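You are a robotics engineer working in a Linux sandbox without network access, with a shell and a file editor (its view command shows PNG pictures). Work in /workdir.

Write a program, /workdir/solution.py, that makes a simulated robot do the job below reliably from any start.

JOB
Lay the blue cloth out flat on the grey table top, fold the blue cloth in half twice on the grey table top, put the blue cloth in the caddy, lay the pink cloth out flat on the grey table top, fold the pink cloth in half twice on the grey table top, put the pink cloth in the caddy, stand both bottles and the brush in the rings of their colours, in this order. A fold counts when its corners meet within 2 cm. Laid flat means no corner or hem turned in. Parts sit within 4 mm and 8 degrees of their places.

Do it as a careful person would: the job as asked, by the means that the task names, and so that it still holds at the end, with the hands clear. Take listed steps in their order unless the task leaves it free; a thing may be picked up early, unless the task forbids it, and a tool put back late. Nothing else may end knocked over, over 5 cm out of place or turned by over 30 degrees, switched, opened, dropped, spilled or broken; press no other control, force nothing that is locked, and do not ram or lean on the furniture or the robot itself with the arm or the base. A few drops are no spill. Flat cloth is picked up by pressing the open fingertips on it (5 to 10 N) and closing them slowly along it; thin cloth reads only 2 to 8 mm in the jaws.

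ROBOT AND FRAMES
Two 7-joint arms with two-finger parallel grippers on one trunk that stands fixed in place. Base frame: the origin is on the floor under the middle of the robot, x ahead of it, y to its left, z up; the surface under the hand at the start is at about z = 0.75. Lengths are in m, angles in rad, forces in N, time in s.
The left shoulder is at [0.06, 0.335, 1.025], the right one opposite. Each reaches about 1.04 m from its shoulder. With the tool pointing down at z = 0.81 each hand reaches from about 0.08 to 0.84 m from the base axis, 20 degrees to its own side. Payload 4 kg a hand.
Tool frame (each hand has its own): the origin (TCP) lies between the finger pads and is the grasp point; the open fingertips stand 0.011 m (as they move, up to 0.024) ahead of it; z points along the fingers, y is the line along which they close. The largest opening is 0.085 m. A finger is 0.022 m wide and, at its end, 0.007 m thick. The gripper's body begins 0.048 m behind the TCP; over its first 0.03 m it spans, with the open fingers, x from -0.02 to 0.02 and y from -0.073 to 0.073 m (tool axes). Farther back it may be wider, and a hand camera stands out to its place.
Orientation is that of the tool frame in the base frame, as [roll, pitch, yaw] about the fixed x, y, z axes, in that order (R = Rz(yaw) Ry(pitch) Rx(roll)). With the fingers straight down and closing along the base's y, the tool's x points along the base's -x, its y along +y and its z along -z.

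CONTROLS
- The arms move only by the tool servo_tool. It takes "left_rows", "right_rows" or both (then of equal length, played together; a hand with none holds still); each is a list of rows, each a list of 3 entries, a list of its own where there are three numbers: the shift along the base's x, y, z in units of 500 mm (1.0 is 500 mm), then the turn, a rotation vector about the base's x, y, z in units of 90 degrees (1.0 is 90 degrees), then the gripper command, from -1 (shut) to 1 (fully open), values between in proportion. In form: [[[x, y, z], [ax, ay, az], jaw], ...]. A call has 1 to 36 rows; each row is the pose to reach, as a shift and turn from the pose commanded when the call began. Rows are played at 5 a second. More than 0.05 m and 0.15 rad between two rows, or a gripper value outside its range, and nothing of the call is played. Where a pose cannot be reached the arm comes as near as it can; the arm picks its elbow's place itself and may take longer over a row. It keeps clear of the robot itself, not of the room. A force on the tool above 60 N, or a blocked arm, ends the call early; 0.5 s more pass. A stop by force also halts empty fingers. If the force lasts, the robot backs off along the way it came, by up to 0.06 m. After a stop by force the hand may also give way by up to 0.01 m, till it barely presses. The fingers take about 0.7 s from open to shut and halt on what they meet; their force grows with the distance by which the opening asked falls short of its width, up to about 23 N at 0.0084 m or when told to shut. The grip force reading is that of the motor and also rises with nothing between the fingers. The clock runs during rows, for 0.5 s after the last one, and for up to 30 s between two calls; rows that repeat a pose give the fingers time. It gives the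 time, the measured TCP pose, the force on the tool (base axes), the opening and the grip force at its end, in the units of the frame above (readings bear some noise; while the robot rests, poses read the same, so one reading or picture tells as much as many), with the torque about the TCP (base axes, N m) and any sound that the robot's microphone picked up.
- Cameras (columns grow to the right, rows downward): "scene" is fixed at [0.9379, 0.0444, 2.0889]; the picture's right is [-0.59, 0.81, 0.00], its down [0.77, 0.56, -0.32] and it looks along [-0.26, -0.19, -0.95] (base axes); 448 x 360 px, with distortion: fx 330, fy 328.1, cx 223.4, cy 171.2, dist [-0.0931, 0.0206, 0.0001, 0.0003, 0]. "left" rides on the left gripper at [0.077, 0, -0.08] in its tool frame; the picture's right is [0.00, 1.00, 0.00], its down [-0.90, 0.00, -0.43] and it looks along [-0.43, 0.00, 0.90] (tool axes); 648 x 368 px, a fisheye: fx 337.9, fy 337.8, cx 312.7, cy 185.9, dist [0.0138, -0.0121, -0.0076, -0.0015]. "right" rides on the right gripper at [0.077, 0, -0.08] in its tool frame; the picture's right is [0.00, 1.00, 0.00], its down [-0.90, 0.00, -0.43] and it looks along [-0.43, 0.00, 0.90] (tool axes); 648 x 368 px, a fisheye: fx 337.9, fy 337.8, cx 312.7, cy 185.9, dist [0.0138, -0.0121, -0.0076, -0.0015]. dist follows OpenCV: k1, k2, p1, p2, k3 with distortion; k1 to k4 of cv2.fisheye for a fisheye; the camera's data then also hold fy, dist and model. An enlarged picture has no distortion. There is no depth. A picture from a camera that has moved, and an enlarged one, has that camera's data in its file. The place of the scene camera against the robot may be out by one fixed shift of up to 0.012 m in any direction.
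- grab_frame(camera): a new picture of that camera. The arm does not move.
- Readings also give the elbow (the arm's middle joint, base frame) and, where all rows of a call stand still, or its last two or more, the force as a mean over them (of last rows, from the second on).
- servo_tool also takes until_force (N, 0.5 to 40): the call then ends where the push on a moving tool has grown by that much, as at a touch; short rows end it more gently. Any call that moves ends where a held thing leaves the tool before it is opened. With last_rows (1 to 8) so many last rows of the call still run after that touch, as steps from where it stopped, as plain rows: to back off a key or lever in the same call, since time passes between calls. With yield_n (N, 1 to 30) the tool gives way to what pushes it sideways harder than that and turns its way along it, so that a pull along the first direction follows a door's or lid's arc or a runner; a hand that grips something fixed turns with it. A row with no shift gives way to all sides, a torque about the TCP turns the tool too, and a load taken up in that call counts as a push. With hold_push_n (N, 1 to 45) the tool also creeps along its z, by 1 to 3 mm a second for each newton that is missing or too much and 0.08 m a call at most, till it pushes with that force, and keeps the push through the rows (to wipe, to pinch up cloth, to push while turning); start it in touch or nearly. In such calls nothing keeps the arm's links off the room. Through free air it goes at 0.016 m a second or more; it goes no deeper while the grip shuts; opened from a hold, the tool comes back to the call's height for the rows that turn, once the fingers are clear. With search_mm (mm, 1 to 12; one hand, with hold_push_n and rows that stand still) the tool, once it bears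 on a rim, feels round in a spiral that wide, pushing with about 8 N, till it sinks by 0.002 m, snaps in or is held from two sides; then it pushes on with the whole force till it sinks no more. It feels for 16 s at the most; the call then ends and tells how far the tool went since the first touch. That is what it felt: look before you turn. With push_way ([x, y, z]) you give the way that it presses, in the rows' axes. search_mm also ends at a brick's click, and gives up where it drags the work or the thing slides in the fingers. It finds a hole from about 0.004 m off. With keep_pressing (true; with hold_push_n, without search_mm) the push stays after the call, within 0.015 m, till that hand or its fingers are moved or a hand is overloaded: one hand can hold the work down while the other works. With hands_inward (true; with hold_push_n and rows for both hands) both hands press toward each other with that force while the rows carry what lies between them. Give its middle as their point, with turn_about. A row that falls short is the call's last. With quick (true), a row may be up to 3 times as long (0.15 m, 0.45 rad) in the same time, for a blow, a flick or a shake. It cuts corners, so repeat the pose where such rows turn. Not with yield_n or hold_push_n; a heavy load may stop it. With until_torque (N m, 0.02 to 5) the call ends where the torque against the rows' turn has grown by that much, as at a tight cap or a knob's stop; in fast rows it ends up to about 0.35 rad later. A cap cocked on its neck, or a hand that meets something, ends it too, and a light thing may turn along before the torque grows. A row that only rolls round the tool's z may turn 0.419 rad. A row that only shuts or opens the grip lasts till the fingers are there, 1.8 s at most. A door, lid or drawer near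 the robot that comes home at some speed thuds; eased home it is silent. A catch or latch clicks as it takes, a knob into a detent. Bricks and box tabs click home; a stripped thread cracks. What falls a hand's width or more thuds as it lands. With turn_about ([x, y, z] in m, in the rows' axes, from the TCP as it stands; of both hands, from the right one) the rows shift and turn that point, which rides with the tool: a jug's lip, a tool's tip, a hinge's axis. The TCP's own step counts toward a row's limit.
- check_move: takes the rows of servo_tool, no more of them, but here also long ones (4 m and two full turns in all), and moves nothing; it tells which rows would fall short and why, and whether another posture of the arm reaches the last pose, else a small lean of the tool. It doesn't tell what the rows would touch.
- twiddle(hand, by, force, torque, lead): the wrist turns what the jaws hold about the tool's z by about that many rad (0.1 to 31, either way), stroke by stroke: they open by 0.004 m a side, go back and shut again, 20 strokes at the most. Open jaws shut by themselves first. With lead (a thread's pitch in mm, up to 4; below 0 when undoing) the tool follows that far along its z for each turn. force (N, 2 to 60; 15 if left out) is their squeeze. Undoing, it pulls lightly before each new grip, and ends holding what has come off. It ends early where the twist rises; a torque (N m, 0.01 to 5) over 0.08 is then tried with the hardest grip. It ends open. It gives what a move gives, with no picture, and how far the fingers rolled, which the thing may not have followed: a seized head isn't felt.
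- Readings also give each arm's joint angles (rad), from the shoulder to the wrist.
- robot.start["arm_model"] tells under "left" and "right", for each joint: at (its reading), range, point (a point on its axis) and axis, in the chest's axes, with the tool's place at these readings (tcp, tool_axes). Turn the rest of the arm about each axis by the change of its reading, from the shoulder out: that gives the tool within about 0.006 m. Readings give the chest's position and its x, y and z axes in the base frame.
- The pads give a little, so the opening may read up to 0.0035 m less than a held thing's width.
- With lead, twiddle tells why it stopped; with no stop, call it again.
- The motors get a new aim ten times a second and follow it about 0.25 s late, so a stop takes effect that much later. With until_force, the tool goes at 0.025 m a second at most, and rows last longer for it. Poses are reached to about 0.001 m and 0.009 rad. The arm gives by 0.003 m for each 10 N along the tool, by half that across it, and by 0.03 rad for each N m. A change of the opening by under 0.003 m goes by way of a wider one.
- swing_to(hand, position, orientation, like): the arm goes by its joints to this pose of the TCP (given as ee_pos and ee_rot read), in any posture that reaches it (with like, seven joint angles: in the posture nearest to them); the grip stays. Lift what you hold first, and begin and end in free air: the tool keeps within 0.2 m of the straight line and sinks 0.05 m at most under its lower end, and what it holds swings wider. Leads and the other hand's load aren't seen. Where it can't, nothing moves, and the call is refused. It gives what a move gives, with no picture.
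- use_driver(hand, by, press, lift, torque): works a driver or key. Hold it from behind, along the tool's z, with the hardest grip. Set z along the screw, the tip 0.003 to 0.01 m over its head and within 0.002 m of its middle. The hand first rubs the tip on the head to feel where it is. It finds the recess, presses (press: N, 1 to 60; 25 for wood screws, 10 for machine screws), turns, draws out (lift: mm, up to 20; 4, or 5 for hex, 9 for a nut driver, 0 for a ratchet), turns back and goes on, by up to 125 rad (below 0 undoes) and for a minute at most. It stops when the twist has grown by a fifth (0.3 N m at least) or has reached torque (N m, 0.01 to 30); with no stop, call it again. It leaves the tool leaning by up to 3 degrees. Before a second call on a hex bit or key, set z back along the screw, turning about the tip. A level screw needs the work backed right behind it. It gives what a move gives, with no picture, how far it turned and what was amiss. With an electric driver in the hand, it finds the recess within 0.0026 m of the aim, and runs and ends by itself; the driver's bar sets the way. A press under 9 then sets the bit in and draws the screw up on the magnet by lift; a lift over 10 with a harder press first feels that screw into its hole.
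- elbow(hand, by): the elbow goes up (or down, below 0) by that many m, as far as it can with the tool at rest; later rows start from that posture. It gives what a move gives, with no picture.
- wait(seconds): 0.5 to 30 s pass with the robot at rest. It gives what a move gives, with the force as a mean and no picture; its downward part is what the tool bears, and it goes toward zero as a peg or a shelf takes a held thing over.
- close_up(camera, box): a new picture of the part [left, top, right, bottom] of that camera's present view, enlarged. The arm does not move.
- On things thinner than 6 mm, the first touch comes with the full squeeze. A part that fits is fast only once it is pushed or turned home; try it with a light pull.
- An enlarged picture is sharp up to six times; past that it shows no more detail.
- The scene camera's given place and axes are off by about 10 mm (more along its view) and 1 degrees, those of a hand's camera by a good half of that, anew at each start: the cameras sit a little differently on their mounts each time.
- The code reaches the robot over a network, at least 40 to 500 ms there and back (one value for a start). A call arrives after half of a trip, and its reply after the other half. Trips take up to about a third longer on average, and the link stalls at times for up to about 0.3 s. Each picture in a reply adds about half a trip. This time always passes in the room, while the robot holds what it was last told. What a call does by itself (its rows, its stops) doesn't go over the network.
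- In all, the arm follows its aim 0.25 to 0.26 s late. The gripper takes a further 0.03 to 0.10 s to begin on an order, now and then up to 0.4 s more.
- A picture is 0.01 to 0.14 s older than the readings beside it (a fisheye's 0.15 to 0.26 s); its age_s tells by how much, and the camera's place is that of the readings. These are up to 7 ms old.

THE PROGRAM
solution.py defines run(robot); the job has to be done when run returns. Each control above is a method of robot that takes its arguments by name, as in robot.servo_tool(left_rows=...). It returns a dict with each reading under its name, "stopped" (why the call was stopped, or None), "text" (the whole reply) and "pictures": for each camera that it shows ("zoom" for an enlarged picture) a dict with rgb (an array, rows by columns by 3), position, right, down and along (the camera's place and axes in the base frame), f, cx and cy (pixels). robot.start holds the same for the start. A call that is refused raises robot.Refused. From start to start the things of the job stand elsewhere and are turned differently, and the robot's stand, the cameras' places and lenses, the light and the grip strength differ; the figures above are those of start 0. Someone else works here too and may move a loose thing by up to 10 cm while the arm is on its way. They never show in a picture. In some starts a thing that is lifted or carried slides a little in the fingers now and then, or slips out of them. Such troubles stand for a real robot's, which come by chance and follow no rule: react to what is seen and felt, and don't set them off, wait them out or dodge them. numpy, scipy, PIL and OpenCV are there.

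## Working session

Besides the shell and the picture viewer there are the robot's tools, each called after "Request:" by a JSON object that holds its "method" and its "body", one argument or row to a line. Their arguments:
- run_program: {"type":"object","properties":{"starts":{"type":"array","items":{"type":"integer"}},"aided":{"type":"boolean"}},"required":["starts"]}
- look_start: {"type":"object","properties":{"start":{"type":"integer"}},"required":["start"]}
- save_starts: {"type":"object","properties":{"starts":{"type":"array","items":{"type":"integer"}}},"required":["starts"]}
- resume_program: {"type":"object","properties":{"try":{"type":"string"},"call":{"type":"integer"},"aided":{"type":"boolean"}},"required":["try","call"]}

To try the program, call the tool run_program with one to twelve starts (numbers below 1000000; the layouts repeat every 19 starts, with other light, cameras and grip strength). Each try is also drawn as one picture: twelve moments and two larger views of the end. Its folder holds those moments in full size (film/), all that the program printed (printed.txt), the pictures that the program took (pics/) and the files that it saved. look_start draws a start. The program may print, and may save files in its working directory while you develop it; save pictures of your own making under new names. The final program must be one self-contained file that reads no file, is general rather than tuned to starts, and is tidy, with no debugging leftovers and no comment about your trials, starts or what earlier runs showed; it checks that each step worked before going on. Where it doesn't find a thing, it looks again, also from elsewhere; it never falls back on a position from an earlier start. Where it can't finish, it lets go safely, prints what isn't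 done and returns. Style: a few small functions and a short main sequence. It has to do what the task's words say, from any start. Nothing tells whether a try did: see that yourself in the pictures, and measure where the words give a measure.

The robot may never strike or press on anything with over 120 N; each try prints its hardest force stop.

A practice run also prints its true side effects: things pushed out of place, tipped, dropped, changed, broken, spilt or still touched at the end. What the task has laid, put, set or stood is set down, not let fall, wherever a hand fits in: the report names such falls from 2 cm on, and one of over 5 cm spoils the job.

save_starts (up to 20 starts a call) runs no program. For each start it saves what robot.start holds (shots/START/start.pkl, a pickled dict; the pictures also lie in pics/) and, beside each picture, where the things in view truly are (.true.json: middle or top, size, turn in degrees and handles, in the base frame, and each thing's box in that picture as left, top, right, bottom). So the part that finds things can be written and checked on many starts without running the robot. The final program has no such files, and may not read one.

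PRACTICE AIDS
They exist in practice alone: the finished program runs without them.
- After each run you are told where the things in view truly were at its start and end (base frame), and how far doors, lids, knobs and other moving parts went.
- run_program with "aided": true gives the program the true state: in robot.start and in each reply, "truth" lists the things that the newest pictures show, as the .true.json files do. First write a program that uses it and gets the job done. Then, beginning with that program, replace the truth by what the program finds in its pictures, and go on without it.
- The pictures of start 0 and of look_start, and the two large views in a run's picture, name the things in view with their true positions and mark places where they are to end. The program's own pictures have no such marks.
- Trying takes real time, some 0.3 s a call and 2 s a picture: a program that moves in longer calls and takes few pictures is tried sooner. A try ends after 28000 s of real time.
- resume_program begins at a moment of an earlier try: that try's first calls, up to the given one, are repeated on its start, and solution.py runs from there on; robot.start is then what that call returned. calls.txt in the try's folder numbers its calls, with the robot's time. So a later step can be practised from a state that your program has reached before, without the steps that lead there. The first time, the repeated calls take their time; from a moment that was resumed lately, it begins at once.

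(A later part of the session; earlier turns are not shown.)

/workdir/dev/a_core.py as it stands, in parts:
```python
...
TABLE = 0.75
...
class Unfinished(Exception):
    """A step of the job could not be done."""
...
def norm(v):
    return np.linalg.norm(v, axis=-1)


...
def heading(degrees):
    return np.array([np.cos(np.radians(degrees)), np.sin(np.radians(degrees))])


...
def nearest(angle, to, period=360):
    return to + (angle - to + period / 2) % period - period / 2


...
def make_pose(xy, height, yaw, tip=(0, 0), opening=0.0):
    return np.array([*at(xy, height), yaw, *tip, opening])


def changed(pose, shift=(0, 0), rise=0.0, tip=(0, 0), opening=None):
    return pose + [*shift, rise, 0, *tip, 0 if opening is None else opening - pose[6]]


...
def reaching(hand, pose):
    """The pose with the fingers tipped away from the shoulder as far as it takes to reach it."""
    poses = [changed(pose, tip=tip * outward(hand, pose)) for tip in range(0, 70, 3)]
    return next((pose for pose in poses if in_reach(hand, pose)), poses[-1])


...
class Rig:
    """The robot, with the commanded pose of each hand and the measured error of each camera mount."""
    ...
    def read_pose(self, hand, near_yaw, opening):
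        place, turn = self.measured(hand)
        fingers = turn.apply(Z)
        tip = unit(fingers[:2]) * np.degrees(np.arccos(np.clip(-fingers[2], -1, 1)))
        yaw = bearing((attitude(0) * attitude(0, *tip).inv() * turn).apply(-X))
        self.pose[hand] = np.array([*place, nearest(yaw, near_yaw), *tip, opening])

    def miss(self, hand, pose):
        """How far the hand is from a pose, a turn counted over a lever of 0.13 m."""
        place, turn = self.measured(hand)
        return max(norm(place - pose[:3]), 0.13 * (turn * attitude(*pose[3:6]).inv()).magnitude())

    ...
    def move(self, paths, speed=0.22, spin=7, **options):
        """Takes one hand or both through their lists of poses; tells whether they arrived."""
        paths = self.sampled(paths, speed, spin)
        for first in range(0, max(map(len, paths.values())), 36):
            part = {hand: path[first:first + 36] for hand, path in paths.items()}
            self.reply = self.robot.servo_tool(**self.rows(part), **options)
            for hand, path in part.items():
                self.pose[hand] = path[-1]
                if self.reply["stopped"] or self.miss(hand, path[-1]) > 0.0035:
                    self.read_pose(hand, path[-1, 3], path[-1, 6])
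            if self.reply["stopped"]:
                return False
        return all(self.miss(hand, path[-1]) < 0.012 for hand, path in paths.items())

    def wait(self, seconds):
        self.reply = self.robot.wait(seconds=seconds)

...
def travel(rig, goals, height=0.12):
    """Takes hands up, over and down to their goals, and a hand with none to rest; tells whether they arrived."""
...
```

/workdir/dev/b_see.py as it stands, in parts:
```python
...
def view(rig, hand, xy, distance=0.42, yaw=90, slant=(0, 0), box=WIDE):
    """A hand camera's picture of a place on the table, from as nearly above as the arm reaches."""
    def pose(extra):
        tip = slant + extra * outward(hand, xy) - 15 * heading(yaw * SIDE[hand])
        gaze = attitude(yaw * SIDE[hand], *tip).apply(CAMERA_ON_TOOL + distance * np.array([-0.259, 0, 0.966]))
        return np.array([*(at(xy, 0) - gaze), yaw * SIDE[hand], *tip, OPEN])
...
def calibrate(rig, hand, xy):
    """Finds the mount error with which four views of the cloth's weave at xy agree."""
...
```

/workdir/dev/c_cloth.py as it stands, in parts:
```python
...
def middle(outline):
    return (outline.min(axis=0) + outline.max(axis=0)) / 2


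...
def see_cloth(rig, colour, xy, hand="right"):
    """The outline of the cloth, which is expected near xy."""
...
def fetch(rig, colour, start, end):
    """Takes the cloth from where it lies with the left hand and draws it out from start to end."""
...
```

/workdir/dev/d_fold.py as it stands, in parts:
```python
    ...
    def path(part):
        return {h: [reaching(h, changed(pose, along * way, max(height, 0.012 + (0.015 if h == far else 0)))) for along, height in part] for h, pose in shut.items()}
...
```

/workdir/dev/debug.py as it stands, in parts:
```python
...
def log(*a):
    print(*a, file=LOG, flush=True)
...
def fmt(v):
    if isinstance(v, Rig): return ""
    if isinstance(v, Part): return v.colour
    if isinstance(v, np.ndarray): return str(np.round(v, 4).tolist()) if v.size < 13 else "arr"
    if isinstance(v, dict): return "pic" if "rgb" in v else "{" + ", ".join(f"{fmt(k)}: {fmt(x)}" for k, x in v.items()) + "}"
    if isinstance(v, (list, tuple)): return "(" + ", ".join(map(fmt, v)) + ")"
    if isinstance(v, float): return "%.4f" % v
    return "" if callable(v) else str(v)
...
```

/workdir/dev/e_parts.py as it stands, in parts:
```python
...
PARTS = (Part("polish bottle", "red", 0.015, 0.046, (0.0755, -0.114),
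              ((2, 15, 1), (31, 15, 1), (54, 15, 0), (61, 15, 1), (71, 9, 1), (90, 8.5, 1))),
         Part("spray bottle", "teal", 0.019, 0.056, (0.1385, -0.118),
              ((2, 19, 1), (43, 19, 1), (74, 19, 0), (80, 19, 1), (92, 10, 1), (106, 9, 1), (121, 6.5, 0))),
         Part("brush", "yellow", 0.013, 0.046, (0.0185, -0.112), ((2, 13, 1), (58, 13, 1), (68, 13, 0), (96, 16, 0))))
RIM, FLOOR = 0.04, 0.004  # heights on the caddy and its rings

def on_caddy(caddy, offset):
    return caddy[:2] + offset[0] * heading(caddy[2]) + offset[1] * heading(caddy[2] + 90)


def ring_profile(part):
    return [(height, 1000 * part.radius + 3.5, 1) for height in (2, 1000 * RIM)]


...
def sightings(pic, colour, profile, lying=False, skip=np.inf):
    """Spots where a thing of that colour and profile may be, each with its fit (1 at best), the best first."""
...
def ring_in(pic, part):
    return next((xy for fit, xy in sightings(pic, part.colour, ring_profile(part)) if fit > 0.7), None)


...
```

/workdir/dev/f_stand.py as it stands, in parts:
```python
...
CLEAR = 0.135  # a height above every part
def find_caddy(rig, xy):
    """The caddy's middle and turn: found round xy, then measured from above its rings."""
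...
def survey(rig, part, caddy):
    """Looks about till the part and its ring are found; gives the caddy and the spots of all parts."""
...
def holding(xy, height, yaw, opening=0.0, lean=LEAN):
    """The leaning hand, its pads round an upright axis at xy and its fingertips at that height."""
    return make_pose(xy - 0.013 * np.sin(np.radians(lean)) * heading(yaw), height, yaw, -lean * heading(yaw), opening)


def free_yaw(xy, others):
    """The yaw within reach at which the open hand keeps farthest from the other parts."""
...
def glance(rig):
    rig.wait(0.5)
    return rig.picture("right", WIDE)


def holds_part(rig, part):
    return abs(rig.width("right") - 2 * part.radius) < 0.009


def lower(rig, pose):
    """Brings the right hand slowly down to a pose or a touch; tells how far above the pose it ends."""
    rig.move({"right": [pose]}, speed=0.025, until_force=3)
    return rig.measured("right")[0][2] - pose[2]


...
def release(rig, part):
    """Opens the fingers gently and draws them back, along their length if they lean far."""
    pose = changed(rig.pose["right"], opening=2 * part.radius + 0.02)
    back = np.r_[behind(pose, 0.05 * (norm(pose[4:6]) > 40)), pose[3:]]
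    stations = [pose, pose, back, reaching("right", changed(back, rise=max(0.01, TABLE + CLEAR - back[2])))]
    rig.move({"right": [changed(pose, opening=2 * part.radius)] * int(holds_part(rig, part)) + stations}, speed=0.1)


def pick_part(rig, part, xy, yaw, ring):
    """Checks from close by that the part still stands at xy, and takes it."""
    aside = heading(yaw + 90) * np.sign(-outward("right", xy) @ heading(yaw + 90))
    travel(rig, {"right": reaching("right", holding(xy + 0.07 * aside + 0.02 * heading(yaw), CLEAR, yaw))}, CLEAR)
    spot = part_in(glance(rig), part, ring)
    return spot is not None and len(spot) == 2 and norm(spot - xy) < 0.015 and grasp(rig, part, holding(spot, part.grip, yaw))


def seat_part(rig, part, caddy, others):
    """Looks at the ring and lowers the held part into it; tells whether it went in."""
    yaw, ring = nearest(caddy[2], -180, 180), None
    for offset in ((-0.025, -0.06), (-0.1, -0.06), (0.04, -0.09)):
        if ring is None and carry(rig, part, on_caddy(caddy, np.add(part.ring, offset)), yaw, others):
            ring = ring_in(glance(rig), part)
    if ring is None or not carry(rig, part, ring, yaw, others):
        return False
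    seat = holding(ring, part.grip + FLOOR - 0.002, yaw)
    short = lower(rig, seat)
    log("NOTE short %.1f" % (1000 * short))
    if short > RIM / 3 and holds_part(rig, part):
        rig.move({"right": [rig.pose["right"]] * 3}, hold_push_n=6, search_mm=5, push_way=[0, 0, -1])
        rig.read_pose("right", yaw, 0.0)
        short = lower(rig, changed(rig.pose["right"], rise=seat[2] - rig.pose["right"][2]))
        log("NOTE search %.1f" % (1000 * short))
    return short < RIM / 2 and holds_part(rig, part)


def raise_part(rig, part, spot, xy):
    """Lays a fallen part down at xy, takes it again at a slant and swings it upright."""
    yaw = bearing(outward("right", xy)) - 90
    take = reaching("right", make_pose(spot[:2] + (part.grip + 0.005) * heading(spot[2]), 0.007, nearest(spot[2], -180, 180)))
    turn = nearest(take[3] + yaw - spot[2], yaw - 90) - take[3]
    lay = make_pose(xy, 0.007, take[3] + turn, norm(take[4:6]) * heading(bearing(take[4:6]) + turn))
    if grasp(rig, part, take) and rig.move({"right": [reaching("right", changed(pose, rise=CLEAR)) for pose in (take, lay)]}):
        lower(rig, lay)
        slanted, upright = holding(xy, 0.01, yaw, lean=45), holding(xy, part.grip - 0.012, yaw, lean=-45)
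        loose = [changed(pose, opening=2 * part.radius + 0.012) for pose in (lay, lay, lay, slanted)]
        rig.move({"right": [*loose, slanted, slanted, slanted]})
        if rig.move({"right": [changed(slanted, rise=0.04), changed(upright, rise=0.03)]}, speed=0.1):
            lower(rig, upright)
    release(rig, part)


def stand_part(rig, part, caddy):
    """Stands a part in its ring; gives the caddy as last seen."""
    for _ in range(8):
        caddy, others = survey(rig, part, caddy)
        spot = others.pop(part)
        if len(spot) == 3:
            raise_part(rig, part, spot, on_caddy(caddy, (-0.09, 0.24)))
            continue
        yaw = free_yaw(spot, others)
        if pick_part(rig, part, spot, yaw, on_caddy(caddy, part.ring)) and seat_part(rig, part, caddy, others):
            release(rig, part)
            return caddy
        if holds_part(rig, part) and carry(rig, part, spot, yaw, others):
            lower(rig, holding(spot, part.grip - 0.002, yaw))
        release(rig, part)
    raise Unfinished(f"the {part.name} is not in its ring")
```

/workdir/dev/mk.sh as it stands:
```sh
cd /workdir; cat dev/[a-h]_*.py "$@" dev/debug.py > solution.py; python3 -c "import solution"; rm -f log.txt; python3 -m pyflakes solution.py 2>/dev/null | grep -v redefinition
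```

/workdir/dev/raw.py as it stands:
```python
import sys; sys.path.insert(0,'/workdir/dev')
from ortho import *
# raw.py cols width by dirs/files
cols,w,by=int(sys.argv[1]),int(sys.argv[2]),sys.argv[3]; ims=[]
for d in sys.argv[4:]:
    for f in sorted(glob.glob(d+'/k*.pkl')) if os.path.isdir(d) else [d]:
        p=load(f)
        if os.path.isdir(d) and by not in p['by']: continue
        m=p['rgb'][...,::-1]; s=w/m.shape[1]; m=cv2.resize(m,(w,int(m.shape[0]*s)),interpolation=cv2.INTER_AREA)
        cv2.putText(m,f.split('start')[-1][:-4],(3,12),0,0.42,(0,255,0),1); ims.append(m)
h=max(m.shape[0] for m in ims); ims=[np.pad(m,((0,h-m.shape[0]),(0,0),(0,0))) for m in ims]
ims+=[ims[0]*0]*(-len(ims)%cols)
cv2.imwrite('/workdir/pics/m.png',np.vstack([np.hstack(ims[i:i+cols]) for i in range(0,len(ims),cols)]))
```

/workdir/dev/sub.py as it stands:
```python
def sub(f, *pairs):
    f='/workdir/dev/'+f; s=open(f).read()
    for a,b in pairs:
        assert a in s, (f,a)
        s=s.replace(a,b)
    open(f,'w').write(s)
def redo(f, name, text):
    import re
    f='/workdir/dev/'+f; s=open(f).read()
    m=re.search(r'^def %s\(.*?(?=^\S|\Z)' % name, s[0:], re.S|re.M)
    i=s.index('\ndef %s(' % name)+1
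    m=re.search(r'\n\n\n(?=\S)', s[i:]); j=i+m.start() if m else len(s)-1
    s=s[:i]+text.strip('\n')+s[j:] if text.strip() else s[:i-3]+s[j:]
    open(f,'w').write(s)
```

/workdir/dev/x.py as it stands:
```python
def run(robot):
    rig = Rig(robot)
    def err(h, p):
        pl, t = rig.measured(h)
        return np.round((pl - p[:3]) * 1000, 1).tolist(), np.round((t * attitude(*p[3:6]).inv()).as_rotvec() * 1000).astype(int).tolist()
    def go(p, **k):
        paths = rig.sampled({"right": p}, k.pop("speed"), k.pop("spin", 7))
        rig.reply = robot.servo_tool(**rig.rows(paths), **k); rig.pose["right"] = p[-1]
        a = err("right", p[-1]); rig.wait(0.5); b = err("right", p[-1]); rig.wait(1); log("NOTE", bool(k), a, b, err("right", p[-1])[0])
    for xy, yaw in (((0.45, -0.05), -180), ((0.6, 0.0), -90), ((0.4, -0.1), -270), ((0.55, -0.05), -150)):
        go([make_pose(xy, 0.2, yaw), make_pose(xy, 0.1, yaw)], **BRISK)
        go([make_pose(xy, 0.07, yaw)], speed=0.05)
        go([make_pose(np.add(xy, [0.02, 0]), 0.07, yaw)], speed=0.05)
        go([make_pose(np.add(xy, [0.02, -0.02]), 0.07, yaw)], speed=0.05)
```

Request:
{"method": "run_program", "body": {
  "starts": [4,17],
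  "aided": true
}}

```text
start 4: the program ran to its end; ended at 71 s after 48 calls; force stops 0; side effects: none; picture: runs/038_start4/film.png
truly, at the start (base frame, m): blue cloth middle [0.381, 0.326, 0.77], its own corners [[0.36, 0.314, 0.751], [0.368, 0.228, 0.776], [0.49, 0.365, 0.751], [0.383, 0.41, 0.751]], 30% lying open; grey table top top [0.7, -0.05, 0.75], turned 90.0 degrees; caddy top [0.522, -0.315, 0.754], turned -90.0 degrees; pink cloth middle [0.638, 0.262, 0.768], its own corners [[0.572, 0.316, 0.751], [0.592, 0.23, 0.751], [0.755, 0.203, 0.751], [0.731, 0.292, 0.765]], 25% lying open; spray bottle middle [0.426, -0.55, 0.81], turned -2.0 degrees; polish bottle middle [0.511, -0.525, 0.795], turned -135.0 degrees; dusting brush middle [0.631, -0.524, 0.798], turned -136.0 degrees; panel caddy middle [0.522, -0.338, 0.77], turned -90.0 degrees
truly, at the end (base frame, m): blue cloth middle [0.381, 0.326, 0.77], its own corners [[0.36, 0.314, 0.751], [0.368, 0.228, 0.776], [0.49, 0.365, 0.751], [0.383, 0.41, 0.751]], 30% lying open; grey table top top [0.7, -0.05, 0.75], turned 90.0 degrees; caddy top [0.522, -0.315, 0.754], turned -90.0 degrees; pink cloth middle [0.638, 0.262, 0.768], its own corners [[0.572, 0.316, 0.751], [0.592, 0.23, 0.751], [0.755, 0.203, 0.751], [0.731, 0.292, 0.765]], 25% lying open; spray bottle middle [0.426, -0.55, 0.81], turned -2.0 degrees; polish bottle middle [0.511, -0.525, 0.795], turned -135.0 degrees; dusting brush middle [0.631, -0.524, 0.798], turned -136.0 degrees; panel caddy middle [0.522, -0.338, 0.77], turned -90.0 degrees

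start 17: the program ran to its end; ended at 68 s after 48 calls; force stops 0; side effects: none; picture: runs/038_start17/film.png
truly, at the start (base frame, m): blue cloth middle [0.462, 0.152, 0.769], its own corners [[0.467, 0.151, 0.751], [0.438, 0.047, 0.751], [0.422, 0.152, 0.788], [0.515, 0.243, 0.751]], 29% lying open; grey table top top [0.75, -0.1, 0.75], turned 90.0 degrees; caddy top [0.572, -0.365, 0.754], turned -90.0 degrees; pink cloth middle [0.707, 0.271, 0.764], its own corners [[0.636, 0.296, 0.751], [0.669, 0.22, 0.751], [0.824, 0.213, 0.751], [0.774, 0.331, 0.754]], 30% lying open; spray bottle middle [0.643, -0.622, 0.81], turned -48.0 degrees; polish bottle middle [0.554, -0.549, 0.795], turned 94.0 degrees; dusting brush middle [0.434, -0.61, 0.798], turned -9.0 degrees; panel caddy middle [0.572, -0.388, 0.77], turned -90.0 degrees
truly, at the end (base frame, m): blue cloth middle [0.462, 0.152, 0.769], its own corners [[0.467, 0.151, 0.751], [0.438, 0.047, 0.751], [0.422, 0.152, 0.788], [0.515, 0.243, 0.751]], 29% lying open; grey table top top [0.75, -0.1, 0.75], turned 90.0 degrees; caddy top [0.572, -0.365, 0.754], turned -90.0 degrees; pink cloth middle [0.707, 0.271, 0.764], its own corners [[0.636, 0.296, 0.751], [0.669, 0.22, 0.751], [0.824, 0.213, 0.751], [0.774, 0.331, 0.754]], 30% lying open; spray bottle middle [0.643, -0.622, 0.81], turned -48.0 degrees; polish bottle middle [0.554, -0.549, 0.795], turned 94.0 degrees; dusting brush middle [0.434, -0.61, 0.798], turned -9.0 degrees; panel caddy middle [0.572, -0.388, 0.77], turned -90.0 degrees
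```

```bash
cd /workdir; cat runs/038*/log.txt
```

```text
NOTE True ([1.8, 1.2, 1.5], [1, 5, -3]) ([1.5, 1.0, 1.7], [2, 3, 0]) [1.5, 1.0, 1.6]
NOTE False ([-0.2, 0.0, -0.9], [0, 5, 0]) ([-0.1, 0.1, -0.1], [2, 3, 0]) [-0.1, 0.1, -0.2]
NOTE False ([0.4, -1.1, 1.2], [2, 3, 0]) ([0.2, -1.0, 1.3], [2, 4, 0]) [0.2, -1.0, 1.3]
NOTE False ([-0.4, -0.8, 0.9], [2, 4, 0]) ([-0.3, -0.5, 0.9], [2, 3, 0]) [-0.3, -0.5, 1.0]
NOTE True ([-0.7, 2.7, 1.0], [-3, 2, 2]) ([-0.8, 2.7, 0.8], [-3, -1, 2]) [-0.9, 2.7, 0.7]
NOTE False ([0.6, 0.4, -0.6], [-3, -1, 2]) ([0.5, 0.5, -0.5], [-3, -1, 2]) [0.5, 0.5, -0.5]
NOTE False ([0.3, -0.1, 0.2], [-3, 2, 2]) ([0.3, -0.1, 0.8], [-3, -1, 2]) [0.3, -0.1, 0.7]
NOTE False ([-0.5, -1.5, 0.6], [-2, -1, 2]) ([-0.4, -1.4, 0.2], [-3, -1, 2]) [-0.4, -1.4, 0.4]
NOTE True ([-1.1, 2.1, 1.2], [2, 2, -2]) ([-1.2, 2.5, 1.5], [4, 1, 0]) [-1.2, 2.4, 1.4]
NOTE False ([0.8, -0.1, -0.2], [2, 1, 2]) ([0.6, 0.1, 0.0], [3, 1, 2]) [0.6, 0.0, 0.0]
NOTE False ([-0.0, 0.6, -0.1], [2, 1, 2]) ([-0.4, 0.8, 0.0], [3, 1, 0]) [-0.4, 0.6, -0.1]
NOTE False ([-0.4, 0.4, 0.7], [3, 1, 0]) ([-0.4, 0.5, 0.5], [2, 1, 0]) [-0.4, 0.7, 0.6]
NOTE True ([2.2, -3.9, 0.2], [0, 3, 0]) ([1.9, -3.8, 0.2], [0, 3, 0]) [1.9, -3.8, 0.1]
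NOTE False ([0.7, -2.3, -0.4], [-1, 4, 0]) ([0.8, -2.4, 0.0], [0, 3, 0]) [0.7, -2.4, -0.1]
NOTE False ([0.6, -1.1, -1.2], [0, 3, -2]) ([0.3, -1.1, -1.0], [0, 3, 0]) [0.3, -1.1, -1.1]
NOTE False ([0.3, -0.7, -0.3], [0, 3, 0]) ([0.2, -0.5, -0.5], [0, 3, 0]) [0.2, -0.5, -0.4]
NOTE True ([3.5, -0.1, 0.4], [-2, 0, 2]) ([3.4, -0.3, 0.6], [0, -1, 4]) [3.4, -0.3, 0.5]
NOTE False ([0.1, -0.1, 0.4], [0, 0, 4]) ([0.2, -0.1, 0.6], [0, -1, 4]) [0.2, -0.1, 0.5]
NOTE False ([-0.8, 0.3, 0.0], [-2, 0, 4]) ([-0.4, -0.2, 0.1], [0, -1, 4]) [-0.4, -0.2, 0.1]
NOTE False ([-0.6, -1.1, -0.2], [0, -1, 4]) ([-0.6, -1.0, -0.4], [-2, -1, 4]) [-0.6, -0.9, -0.4]
NOTE True ([1.6, 0.5, 4.0], [0, 2, 0]) ([1.6, 0.4, 3.9], [0, 0, -2]) [1.5, 0.4, 3.8]
NOTE False ([-0.0, 0.1, 0.2], [-2, 2, -2]) ([-0.1, 0.1, 1.1], [0, 0, -2]) [-0.2, 0.1, 1.0]
NOTE False ([-0.0, 0.2, -0.8], [-2, 2, -2]) ([0.1, 0.1, -0.4], [0, 0, -2]) [0.1, 0.1, -0.5]
NOTE False ([0.3, 0.5, 0.3], [0, 0, -2]) ([0.0, 0.8, 0.7], [0, 0, -2]) [0.1, 0.8, 0.8]
NOTE True ([-3.2, -0.7, -2.6], [-2, 4, 0]) ([-2.9, -0.5, -2.6], [-2, 2, 2]) [-2.9, -0.5, -2.6]
NOTE False ([-0.8, -0.2, -1.5], [-4, 4, 2]) ([-0.8, -0.0, -1.0], [-2, 2, 2]) [-0.8, -0.0, -1.0]
NOTE False ([-0.6, 1.0, -1.3], [-2, 4, 4]) ([-0.6, 1.1, -1.1], [-2, 2, 2]) [-0.6, 1.0, -1.1]
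NOTE False ([0.4, -0.4, 0.1], [0, 2, 2]) ([0.5, -0.2, 0.1], [-2, 2, 2]) [0.5, -0.1, 0.1]
NOTE True ([2.7, -0.3, 2.7], [-2, 4, 5]) ([2.0, 0.0, 2.2], [-2, 1, 1]) [2.0, 0.0, 2.2]
NOTE False ([-1.0, -0.6, 0.9], [-3, 2, 1]) ([-0.9, -0.4, 1.4], [-2, 1, 1]) [-0.9, -0.4, 1.3]
NOTE False ([-1.4, 0.1, -0.1], [-3, 2, 1]) ([-1.5, 0.1, 0.2], [-2, 1, 1]) [-1.5, 0.1, 0.1]
NOTE False ([-1.1, -0.6, 0.4], [-2, 1, 1]) ([-1.1, -0.7, 0.3], [-2, 1, 1]) [-1.1, -0.7, 0.4]
```

```bash
cd /workdir; python3 - <<'EOF'
s=open('dev/x.py').read()
s=s[:s.index('    for xy, yaw')].replace('; rig.wait(0.5); b = err("right", p[-1]); rig.wait(1); log("NOTE", bool(k), a, b, err("right", p[-1])[0])','; log("NOTE", list(k), a, [l[:150] for l in rig.reply["text"].split("\\n") if not l.startswith(("left", "right_", "chest", "time", "right joints"))])')+'''    P = lambda x, y, h, o=0.0: make_pose((x, y), h, -180, opening=o)
    go([P(0.6, -0.1, 0.15)], speed=0.2); go([P(0.6, -0.1, 0.12)], speed=0.05)
    go([P(0.8, -0.1, 0.12)], speed=0.2); go([P(0.6, -0.1, 0.12)], speed=0.2); go([P(0.6, -0.1, 0.09)], speed=0.05)
    rig.read_pose("right", -180, 0)
    for y in (-0.1, -0.05):
        go([P(0.5, y, 0.03, 0.03)], speed=0.2); go([P(0.5, y, 0.002, 0.03)], speed=0.05)
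        go([P(0.5, y, 0.002, 0.03)] * 3 + [P(0.5, y + s / 2, 0.002, 0.03 - s) for s in np.linspace(0, 0.03, 8)], speed=0.2, hold_push_n=10)
        go([P(0.5, y + 0.015, 0.03)], speed=0.1); go([P(0.5, y + 0.015, 0.04)], speed=0.05)
        rig.read_pose("right", -180, 0)
'''
open('dev/x.py','w').write(s)
EOF
sh dev/mk.sh dev/z.py dev/x.py
```

```text
(no output)
```

Request:
{"method": "run_program", "body": {
  "starts": [17],
  "aided": true
}}

```text
start 17: the program ran to its end; ended at 27 s after 15 calls; force stops 0; side effects: none; picture: runs/039_start17/film.png
truly, at the start (base frame, m): blue cloth middle [0.462, 0.152, 0.769], its own corners [[0.467, 0.151, 0.751], [0.438, 0.047, 0.751], [0.422, 0.152, 0.788], [0.515, 0.243, 0.751]], 29% lying open; grey table top top [0.75, -0.1, 0.75], turned 90.0 degrees; caddy top [0.572, -0.365, 0.754], turned -90.0 degrees; pink cloth middle [0.707, 0.271, 0.764], its own corners [[0.636, 0.296, 0.751], [0.669, 0.22, 0.751], [0.824, 0.213, 0.751], [0.774, 0.331, 0.754]], 30% lying open; spray bottle middle [0.643, -0.622, 0.81], turned -48.0 degrees; polish bottle middle [0.554, -0.549, 0.795], turned 94.0 degrees; dusting brush middle [0.434, -0.61, 0.798], turned -9.0 degrees; panel caddy middle [0.572, -0.388, 0.77], turned -90.0 degrees
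truly, at the end (base frame, m): blue cloth middle [0.462, 0.152, 0.769], its own corners [[0.467, 0.151, 0.751], [0.438, 0.047, 0.751], [0.422, 0.152, 0.788], [0.515, 0.243, 0.751]], 29% lying open; grey table top top [0.75, -0.1, 0.75], turned 90.0 degrees; caddy top [0.572, -0.365, 0.754], turned -90.0 degrees; pink cloth middle [0.707, 0.271, 0.764], its own corners [[0.636, 0.296, 0.751], [0.669, 0.22, 0.751], [0.824, 0.213, 0.751], [0.774, 0.331, 0.754]], 30% lying open; spray bottle middle [0.643, -0.622, 0.81], turned -48.0 degrees; polish bottle middle [0.554, -0.549, 0.795], turned 94.0 degrees; dusting brush middle [0.434, -0.61, 0.798], turned -9.0 degrees; panel caddy middle [0.572, -0.388, 0.77], turned -90.0 degrees
```

```bash
cd /workdir; cat runs/039*/log.txt
```

```text
NOTE [] ([0.5, 0.5, 0.0], [2, -2, -3]) []
NOTE [] ([0.5, 0.7, -0.3], [-1, 0, 2]) []
NOTE [] ([-64.5, 0.7, -0.2], [4, -2, -1]) ['right hand out of reach, approached as far as the arm can: row 5 (row 5: joint 4 at its end (1 is at the shoulder); short by 0.032 m and 0.0 rad)']
NOTE [] ([-63.9, 2.0, -1.7], [4, -5, -3]) []
NOTE [] ([-65.6, 1.5, -1.2], [4, 0, -2]) []
NOTE [] ([-0.4, -1.1, 2.0], [1, -5, 2]) []
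NOTE [] ([-1.5, -1.2, 0.8], [1, -5, 2]) []
NOTE ['hold_push_n'] ([-0.3, -6.2, -2.2], [-9, -2, 4]) []
NOTE [] ([-0.7, -2.4, -6.5], [-1, -5, 4]) []
NOTE [] ([-0.7, -2.1, -6.6], [0, -3, 5]) []
NOTE [] ([-1.8, -0.2, -0.4], [-2, -2, -3]) []
NOTE [] ([-2.1, 0.4, -0.7], [-2, -2, -3]) []
NOTE ['hold_push_n'] ([-0.7, -3.8, -2.3], [-11, -4, -2]) []
NOTE [] ([-1.4, -0.5, -6.8], [-5, -5, -2]) []
NOTE [] ([-0.9, 0.2, -7.1], [-4, -5, -2]) []
```

```bash
cd /workdir; python3 - <<'EOF'
import sys; sys.path.insert(0,'/workdir/dev')
from sub import *
sub('a_core.py',('''                if self.reply["stopped"] or self.miss(hand, path[-1]) > 0.0035:
''','''                settled = speed <= 0.1 or f"{hand} hand" in self.reply["text"]
                if self.reply["stopped"] or self.miss(hand, path[-1]) > (0.0018 if settled else 0.008):
'''))
sub('e_parts.py',('RIM, FLOOR = 0.04, 0.004  # heights on the caddy and its rings','RIM, RING_RIM, FLOOR = 0.04, 0.032, 0.004  # heights on the caddy and its rings'),
('(height, 1000 * part.radius + 3.5, 1) for height in (2, 1000 * RIM)','(height, 1000 * part.radius + 4, 1) for height in (2, 1000 * RING_RIM)'))
open('dev/e_parts.py','a').write('''

def seated_in(pic, part, ring):
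    profile = ring_profile(part) + [(height + 1000 * FLOOR, *rest) for height, *rest in part.profile[1:]]
    log("NOTE seated", fmt([(fit, 1000 * (xy - ring)) for fit, xy in sightings(pic, part.colour, profile)[:1]]))
    return any(fit > 0.55 and norm(xy - ring) < 0.012 for fit, xy in sightings(pic, part.colour, profile))
''')
redo('f_stand.py','carry','''
def hurdle(rig, xy, others):
    """The height of the tallest thing on the right hand's way to xy."""
    line = np.linspace(rig.pose["right"][:2], xy, 50)
    return max([RIM] + [part.profile[-1][0] / 1000 for part, spot in others.items() if norm(line - spot[:2]).min() < 0.048])


def carry(rig, part, xy, yaw, others):
    """Takes the held part to above xy, just high enough to pass over what is in the way."""
    goal = holding(xy, part.grip + hurdle(rig, xy, others) + 0.012, yaw)
    stations = (changed(rig.pose["right"], rise=max(0, goal[2] - rig.pose["right"][2])), goal)
    if holds_part(rig, part):
        rig.move({"right": [reaching("right", pose) for pose in stations]}, speed=0.1)
    return holds_part(rig, part)


def set_down(rig, part, xy, yaw, floor):
    """Lowers the held part at xy; tells how far above that floor it ends."""
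    rig.move({"right": [holding(xy, part.grip + RIM + 0.008, yaw)]}, speed=0.06)
    return lower(rig, holding(xy, part.grip + floor - 0.002, yaw))
''')
redo('f_stand.py','seat_part','''
def seat_part(rig, part, caddy, others):
    """Looks at the ring and lowers the held part into it; gives the ring's place if it went in."""
    yaw, ring = nearest(caddy[2], -180, 180), None
    lookouts = [on_caddy(caddy, np.add(part.ring, offset)) for offset in ((-0.025, -0.06), (-0.1, -0.06), (0.02, -0.07))]
    for xy in sorted(lookouts, key=lambda xy: hurdle(rig, xy, others)):
        if ring is None and carry(rig, part, xy, yaw, others):
            ring = ring_in(glance(rig), part)
    if ring is None or not carry(rig, part, ring, yaw, others):
        return None
    short = set_down(rig, part, ring, yaw, FLOOR)
    log("NOTE short %.1f" % (1000 * short))
    for _ in range(2):
        if short > 0.012 and holds_part(rig, part):
            rig.move({"right": [rig.pose["right"]] * 3}, hold_push_n=6, search_mm=5, push_way=[0, 0, -1])
            short = lower(rig, changed(rig.pose["right"], rise=TABLE + part.grip + FLOOR - 0.002 - rig.pose["right"][2]))
            log("NOTE search %.1f" % (1000 * short))
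    return ring if short < 0.012 and holds_part(rig, part) else None
''')
redo('f_stand.py','stand_part','''
def stand_part(rig, part, caddy):
    """Stands a part in its ring; gives the caddy as last seen."""
    for _ in range(10):
        caddy, others = survey(rig, part, caddy)
        spot = others.pop(part)
        if len(spot) == 3:
            raise_part(rig, part, spot, on_caddy(caddy, (-0.09, 0.24)))
            continue
        yaw = free_yaw(spot, others)
        held = pick_part(rig, part, spot, yaw, on_caddy(caddy, part.ring))
        ring = seat_part(rig, part, caddy, others) if held else None
        if ring is None and carry(rig, part, spot, yaw, others):
            set_down(rig, part, spot, yaw, 0)
        release(rig, part)
        if ring is not None and seated_in(view(rig, "right", ring, 0.34, 90, (0, 20)), part, ring):
            return caddy
    raise Unfinished(f"the {part.name} is not in its ring")
''')
sub('f_stand.py',('''rig.move({"right": [reaching("right", changed(pose, rise=CLEAR)) for pose in (take, lay)]}):''','''rig.move({"right": [reaching("right", changed(p, rise=CLEAR)) for p in (take, lay)]}, 0.1):'''),
('''        lower(rig, lay)
''','''        rig.move({"right": [changed(lay, rise=0.02)]}, speed=0.1)
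        lower(rig, lay)
'''))
EOF
cat > dev/x.py <<'EOF'
def run(robot):
    rig = Rig(robot)
    caddy = find_caddy(rig, rig.pose["right"][:2] + [0.08, -0.1])
    place = np.array([max(0.53, caddy[0] - 0.05), caddy[1] + 0.3]); rig.between = place[1]
    fetch(rig, "blue", place + [0.03, -0.03], place + [0.03, 0.23])
    calibrate(rig, "right", middle(see_cloth(rig, "blue", place)) - [0, 0.05])
    caddy, spots = survey(rig, PARTS[0], caddy)
    k = int(abs(caddy[0] * 1e5)) % 3; part = PARTS[k]; xy = spots[part]
    way = max((heading(a) for a in range(-180, 10, 15)), key=lambda w: min(norm(s - xy - d * w) for p, s in spots.items() if p != part for d in (-0.04, 0.05, 0.12)))
    travel(rig, {"right": holding(xy - 0.035 * way, 0.075, -180)}, 0.15)
    rig.move({"right": [holding(xy + 0.02 * way, 0.075, -180), reaching("right", holding(xy + 0.02 * way, 0.15, -180))]}, speed=0.04)
    for part in PARTS:
        caddy = stand_part(rig, part, caddy)
    travel(rig, {})
EOF
sh dev/mk.sh dev/z.py dev/x.py; cat > dev/parts.sh <<'EOF'
for d in /workdir/runs/$1*; do echo $d; sed -n '/^ring_in/,$p' $d/log.txt | grep -h "^NOTE\|^WIDTHS\|^pick_part.*False\|^seat_part.*None\|^raise\|SOUND\|TEXT" | grep -v "went since" | sed 's/(,\([^,]*\),.*->/\1/; s/TEXT.*| stopped/STOP/; s/TEXT right joints allow[^|]*//; s/NOTE //;s/; the comm.*//' | cut -c1-110 | tr '\n' ';'; echo; done
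EOF
```

```text
(no output)
```

Request:
{"method": "run_program", "body": {
  "starts": [0,4,5,6,8,11],
  "aided": true
}}

```text
start 0: the program ran to its end; ended at 275 s after 134 calls; force stops 0; side effects: none; picture: runs/040_start0/film.png
truly, at the start (base frame, m): blue cloth middle [0.459, 0.261, 0.766], its own corners [[0.471, 0.272, 0.751], [0.48, 0.179, 0.751], [0.438, 0.265, 0.786], [0.472, 0.394, 0.752]], 31% lying open; grey table top top [0.75, -0.1, 0.75], turned 90.0 degrees; caddy top [0.572, -0.365, 0.754], turned -90.0 degrees; pink cloth middle [0.72, 0.175, 0.767], its own corners [[0.639, 0.203, 0.751], [0.68, 0.13, 0.751], [0.837, 0.171, 0.752], [0.807, 0.206, 0.754]], 22% lying open; spray bottle middle [0.379, -0.553, 0.81], turned 123.0 degrees; polish bottle middle [0.619, -0.582, 0.795], turned -88.0 degrees; dusting brush middle [0.44, -0.643, 0.798], turned -67.0 degrees; panel caddy middle [0.572, -0.388, 0.77], turned -90.0 degrees
truly, at the end (base frame, m): blue cloth middle [0.555, 0.084, 0.759], its own corners [[0.435, 0.023, 0.764], [0.587, -0.042, 0.751], [0.585, 0.009, 0.751], [0.559, 0.232, 0.751]], 50% lying open; grey table top top [0.75, -0.1, 0.75], turned 90.0 degrees; caddy top [0.572, -0.365, 0.754], turned -90.0 degrees; pink cloth middle [0.72, 0.175, 0.767], its own corners [[0.639, 0.203, 0.751], [0.68, 0.13, 0.751], [0.837, 0.171, 0.752], [0.807, 0.206, 0.754]], 22% lying open; spray bottle middle [0.713, -0.481, 0.814], turned 121.0 degrees; polish bottle middle [0.648, -0.478, 0.799], turned -89.0 degrees; dusting brush middle [0.589, -0.476, 0.802], turned 145.0 degrees; panel caddy middle [0.572, -0.388, 0.77], turned -90.0 degrees

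start 4: the program ran to its end; ended at 479 s after 257 calls; force stops 0; side effects: none; picture: runs/040_start4/film.png
truly, at the start (base frame, m): blue cloth middle [0.381, 0.326, 0.77], its own corners [[0.36, 0.314, 0.751], [0.368, 0.228, 0.776], [0.49, 0.365, 0.751], [0.383, 0.41, 0.751]], 30% lying open; grey table top top [0.7, -0.05, 0.75], turned 90.0 degrees; caddy top [0.522, -0.315, 0.754], turned -90.0 degrees; pink cloth middle [0.638, 0.262, 0.768], its own corners [[0.572, 0.316, 0.751], [0.592, 0.23, 0.751], [0.755, 0.203, 0.751], [0.731, 0.292, 0.765]], 25% lying open; spray bottle middle [0.426, -0.55, 0.81], turned -2.0 degrees; polish bottle middle [0.511, -0.525, 0.795], turned -135.0 degrees; dusting brush middle [0.631, -0.524, 0.798], turned -136.0 degrees; panel caddy middle [0.522, -0.338, 0.77], turned -90.0 degrees
truly, at the end (base frame, m): blue cloth middle [0.528, 0.082, 0.764], its own corners [[0.516, 0.033, 0.751], [0.532, 0.065, 0.757], [0.55, 0.222, 0.775], [0.598, 0.03, 0.751]], 31% lying open; grey table top top [0.7, -0.05, 0.75], turned 90.0 degrees; caddy top [0.514, -0.308, 0.754], turned -91.0 degrees; pink cloth middle [0.644, 0.281, 0.764], its own corners [[0.574, 0.329, 0.751], [0.578, 0.269, 0.751], [0.743, 0.195, 0.751], [0.741, 0.284, 0.76]], 26% lying open; spray bottle middle [0.651, -0.427, 0.814], turned -1.0 degrees; polish bottle middle [0.589, -0.424, 0.799], turned -154.0 degrees; dusting brush middle [0.413, -0.091, 0.798], turned 85.0 degrees; panel caddy middle [0.514, -0.332, 0.77], turned -91.0 degrees

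start 5: the program ran to its end; ended at 234 s after 129 calls; force stops 0; side effects: none; picture: runs/040_start5/film.png
truly, at the start (base frame, m): blue cloth middle [0.425, 0.339, 0.772], its own corners [[0.422, 0.344, 0.751], [0.38, 0.241, 0.751], [0.364, 0.308, 0.775], [0.488, 0.398, 0.751]], 26% lying open; grey table top top [0.7, 0.05, 0.75], turned 90.0 degrees; caddy top [0.522, -0.215, 0.754], turned -90.0 degrees; pink cloth middle [0.648, 0.31, 0.765], its own corners [[0.597, 0.372, 0.751], [0.613, 0.289, 0.751], [0.729, 0.2, 0.751], [0.736, 0.335, 0.757]], 29% lying open; spray bottle middle [0.369, -0.431, 0.81], turned 168.0 degrees; polish bottle middle [0.559, -0.424, 0.795], turned 92.0 degrees; dusting brush middle [0.443, -0.436, 0.798], turned -8.0 degrees; panel caddy middle [0.522, -0.238, 0.77], turned -90.0 degrees
truly, at the end (base frame, m): blue cloth middle [0.567, 0.2, 0.762], its own corners [[0.511, 0.166, 0.764], [0.565, 0.354, 0.769], [0.557, 0.231, 0.751], [0.548, 0.05, 0.751]], 42% lying open; grey table top top [0.7, 0.05, 0.75], turned 90.0 degrees; caddy top [0.522, -0.215, 0.754], turned -90.0 degrees; pink cloth middle [0.649, 0.313, 0.764], its own corners [[0.597, 0.372, 0.751], [0.604, 0.295, 0.751], [0.729, 0.2, 0.751], [0.737, 0.336, 0.757]], 29% lying open; spray bottle middle [0.663, -0.332, 0.814], turned 168.0 degrees; polish bottle middle [0.599, -0.329, 0.799], turned 148.0 degrees; dusting brush middle [0.54, -0.327, 0.802], turned -8.0 degrees; panel caddy middle [0.522, -0.238, 0.77], turned -90.0 degrees

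start 6: the program ran to its end; ended at 249 s after 134 calls; force stops 0; side effects: none; picture: runs/040_start6/film.png
truly, at the start (base frame, m): blue cloth middle [0.502, 0.325, 0.768], its own corners [[0.487, 0.328, 0.75], [0.522, 0.232, 0.751], [0.475, 0.324, 0.786], [0.547, 0.396, 0.751]], 26% lying open; grey table top top [0.8, 0.0, 0.75], turned 90.0 degrees; caddy top [0.622, -0.265, 0.754], turned -90.0 degrees; pink cloth middle [0.726, 0.273, 0.767], its own corners [[0.648, 0.304, 0.751], [0.676, 0.23, 0.751], [0.846, 0.251, 0.751], [0.802, 0.329, 0.754]], 27% lying open; spray bottle middle [0.45, -0.465, 0.81], turned -89.0 degrees; polish bottle middle [0.63, -0.496, 0.795], turned 54.0 degrees; dusting brush middle [0.521, -0.492, 0.798], turned -50.0 degrees; panel caddy middle [0.622, -0.288, 0.77], turned -90.0 degrees
truly, at the end (base frame, m): blue cloth middle [0.589, 0.166, 0.762], its own corners [[0.549, 0.161, 0.755], [0.582, 0.254, 0.769], [0.656, 0.188, 0.751], [0.58, 0.04, 0.754]], 34% lying open; grey table top top [0.8, 0.0, 0.75], turned 90.0 degrees; caddy top [0.622, -0.265, 0.754], turned -90.0 degrees; pink cloth middle [0.726, 0.273, 0.767], its own corners [[0.648, 0.304, 0.751], [0.675, 0.23, 0.751], [0.846, 0.251, 0.751], [0.802, 0.329, 0.754]], 27% lying open; spray bottle middle [0.761, -0.382, 0.814], turned -85.0 degrees; polish bottle middle [0.698, -0.378, 0.799], turned -153.0 degrees; dusting brush middle [0.639, -0.376, 0.802], turned -50.0 degrees; panel caddy middle [0.622, -0.288, 0.77], turned -90.0 degrees

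start 8: the program ran to its end; ended at 195 s after 131 calls; force stops 0; side effects: panel brush on the floor; picture: runs/040_start8/film.png
truly, at the start (base frame, m): blue cloth middle [0.363, 0.306, 0.767], its own corners [[0.393, 0.299, 0.751], [0.368, 0.232, 0.751], [0.343, 0.324, 0.782], [0.433, 0.421, 0.751]], 29% lying open; grey table top top [0.7, 0.0, 0.75], turned 90.0 degrees; caddy top [0.522, -0.265, 0.754], turned -90.0 degrees; pink cloth middle [0.664, 0.291, 0.766], its own corners [[0.612, 0.369, 0.751], [0.613, 0.274, 0.751], [0.762, 0.219, 0.751], [0.749, 0.304, 0.755]], 25% lying open; spray bottle middle [0.482, -0.472, 0.81], turned -4.0 degrees; polish bottle middle [0.414, -0.526, 0.795], turned -159.0 degrees; dusting brush middle [0.355, -0.466, 0.798], turned -165.0 degrees; panel caddy middle [0.522, -0.288, 0.77], turned -90.0 degrees
truly, at the end (base frame, m): blue cloth middle [0.568, 0.179, 0.758], its own corners [[0.488, 0.082, 0.751], [0.584, 0.064, 0.751], [0.648, 0.103, 0.758], [0.548, 0.314, 0.751]], 43% lying open; grey table top top [0.7, 0.0, 0.75], turned 90.0 degrees; caddy top [0.522, -0.265, 0.754], turned -90.0 degrees; pink cloth middle [0.665, 0.292, 0.765], its own corners [[0.611, 0.366, 0.751], [0.607, 0.278, 0.751], [0.762, 0.219, 0.751], [0.75, 0.304, 0.755]], 25% lying open; spray bottle middle [0.661, -0.382, 0.814], turned -4.0 degrees; polish bottle middle [0.597, -0.378, 0.799], turned -159.0 degrees; dusting brush middle [0.729, -0.397, 0.015], turned -83.0 degrees; panel caddy middle [0.522, -0.288, 0.77], turned -90.0 degrees

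start 11: the program ran to its end; ended at 27 s after 18 calls; force stops 0; side effects: none; picture: runs/040_start11/film.png
truly, at the start (base frame, m): blue cloth middle [0.436, 0.144, 0.766], its own corners [[0.45, 0.117, 0.751], [0.409, 0.06, 0.751], [0.415, 0.149, 0.78], [0.508, 0.253, 0.751]], 31% lying open; grey table top top [0.7, -0.1, 0.75], turned 90.0 degrees; caddy top [0.522, -0.365, 0.754], turned -90.0 degrees; pink cloth middle [0.685, 0.169, 0.765], its own corners [[0.606, 0.187, 0.751], [0.673, 0.145, 0.751], [0.807, 0.158, 0.751], [0.749, 0.232, 0.756]], 26% lying open; spray bottle middle [0.375, -0.606, 0.81], turned 175.0 degrees; polish bottle middle [0.55, -0.559, 0.795], turned 77.0 degrees; dusting brush middle [0.482, -0.604, 0.798], turned -145.0 degrees
truly, at the end (base frame, m): blue cloth middle [0.436, 0.144, 0.766], its own corners [[0.45, 0.117, 0.751], [0.409, 0.06, 0.751], [0.415, 0.149, 0.78], [0.508, 0.253, 0.751]], 31% lying open; grey table top top [0.7, -0.1, 0.75], turned 90.0 degrees; caddy top [0.522, -0.365, 0.754], turned -90.0 degrees; pink cloth middle [0.685, 0.169, 0.765], its own corners [[0.606, 0.187, 0.751], [0.673, 0.145, 0.751], [0.807, 0.158, 0.751], [0.749, 0.232, 0.756]], 26% lying open; spray bottle middle [0.375, -0.606, 0.81], turned 175.0 degrees; polish bottle middle [0.55, -0.559, 0.795], turned 77.0 degrees; dusting brush middle [0.482, -0.604, 0.798], turned -145.0 degrees; panel caddy middle [0.522, -0.388, 0.77], turned -90.0 degrees
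```

```bash
cd /workdir; sh dev/parts.sh 040
```

```text
/workdir/runs/040_start0
WIDTHS [0.0299];short 1.4;seated ((0.8777, [0.8561, 1.1288]));WIDTHS [0.0377];short 3.9;seated ((0.8011, [0.9843, 1.0671]));WIDTHS [0.0264];     STOP in row 8 (right hand): the held thing left the tool;raise_part  yellow None;WIDTHS [0.0264];raise_part  yellow None;WIDTHS [0.0312];short 2.9;seated ((0.8687, [-0.3603, 0.182]));
/workdir/runs/040_start11

/workdir/runs/040_start4
WIDTHS [0.0294];short 2.3;seated ((0.8493, [2.3319, -4.4758]));WIDTHS [0.0382];short 28.3;search 3.1;seated ((0.8053, [-4.0477, 2.6162]));WIDTHS [0.0264];raise_part  yellow None;WIDTHS [0.0504];raise_part  yellow None;WIDTHS [0.0499];raise_part  yellow None;WIDTHS [0.05];raise_part  yellow None;WIDTHS [0.0498];raise_part  yellow None;WIDTHS [0.0504];raise_part  yellow None;WIDTHS [0.0499];raise_part  yellow None;WIDTHS [0.0501];raise_part  yellow None;WIDTHS [0.0506];raise_part  yellow None;WIDTHS [0.0501];raise_part  yellow None;CRASH <run_path>.Unfinished: the brush is not in its ring;
/workdir/runs/040_start5
WIDTHS [0.0296];raise_part  red None;WIDTHS [0.0301];short 2.1;seated ((0.8731, [0.1943, 0.5968]));WIDTHS [0.0374];short 2.2;seated ((0.8318, [0.0981, 0.8136]));WIDTHS [0.031];short 2.3;seated ((0.9014, [-0.3588, -0.5084]));
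/workdir/runs/040_start6
WIDTHS [0.0302];raise_part  red None;WIDTHS [0.0294];short 2.1;seated ((0.7447, [1.5127, 0.6821]));WIDTHS [0.0382];short 1.7;seated ((0.8051, [0.2365, -0.0376]));WIDTHS [0.0317];short 0.2;seated ((0.8683, [1.0033, 0.462]));
/workdir/runs/040_start8
  SOUND heard: thud, thud, thud;WIDTHS [0.0302];short 1.4;seated ((0.8655, [-0.566, 1.3481]));WIDTHS [0.0379];short 2.2;seated ((0.8278, [-0.4147, 0.359]));CRASH <run_path>.Unfinished: the brush or its ring is not to be seen;
```

```bash
cd /workdir; grep -v "^   #" runs/040_start11/log.txt | head -12 | cut -c1-150; grep -B1 "part_in (pic, yellow" runs/040_start4/log.txt | sed -n 8,34p | cut -c1-120 | grep -v "^--"; grep MOUNT runs/040_start4/log.txt;  python3 dev/raw.py 5 300 x runs/040_start11/k00[0-4].pkl runs/040_start4/k02[4-8].pkl
```

```text
caddy_in (pic) -> None
caddy_in (pic) -> None
caddy_in (pic) -> None
caddy_in (pic) -> None
caddy_in (pic) -> None
caddy_in (pic) -> None
NOTE CRASH <run_path>.Unfinished: the caddy is not to be seen
Traceback (most recent call last):
  File "solution.py", line 1049, in run
    try: _run(Spy(robot))
         ~~~~^^^^^^^^^^^^
  File "solution.py", line 972, in run
part_in (pic, yellow, [0.5348, -0.4335]) -> [0.6237, -0.5259, 288.0429]
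ring_in (pic, yellow) -> [0.5277, -0.427]
part_in (pic, yellow, [0.5277, -0.427]) -> [0.6235, -0.5265, 288.3309]
ring_in (pic, yellow) -> [0.5274, -0.4265]
part_in (pic, yellow, [0.5274, -0.4265]) -> None
   #101 pic 21 right
part_in (pic, yellow, [0.5274, -0.4265]) -> None
   #104 pic 22 right
part_in (pic, yellow, [0.5274, -0.4265]) -> None
   #107 pic 23 right
part_in (pic, yellow, [0.5274, -0.4265]) -> None
   #110 pic 24 right
part_in (pic, yellow, [0.5274, -0.4265]) -> [0.3877, -0.0574, 320.9497]
ring_in (pic, yellow) -> [0.5274, -0.4267]
part_in (pic, yellow, [0.5274, -0.4267]) -> None
   #119 pic 26 right
part_in (pic, yellow, [0.5274, -0.4267]) -> None
   #122 pic 27 right
MOUNT {}
```

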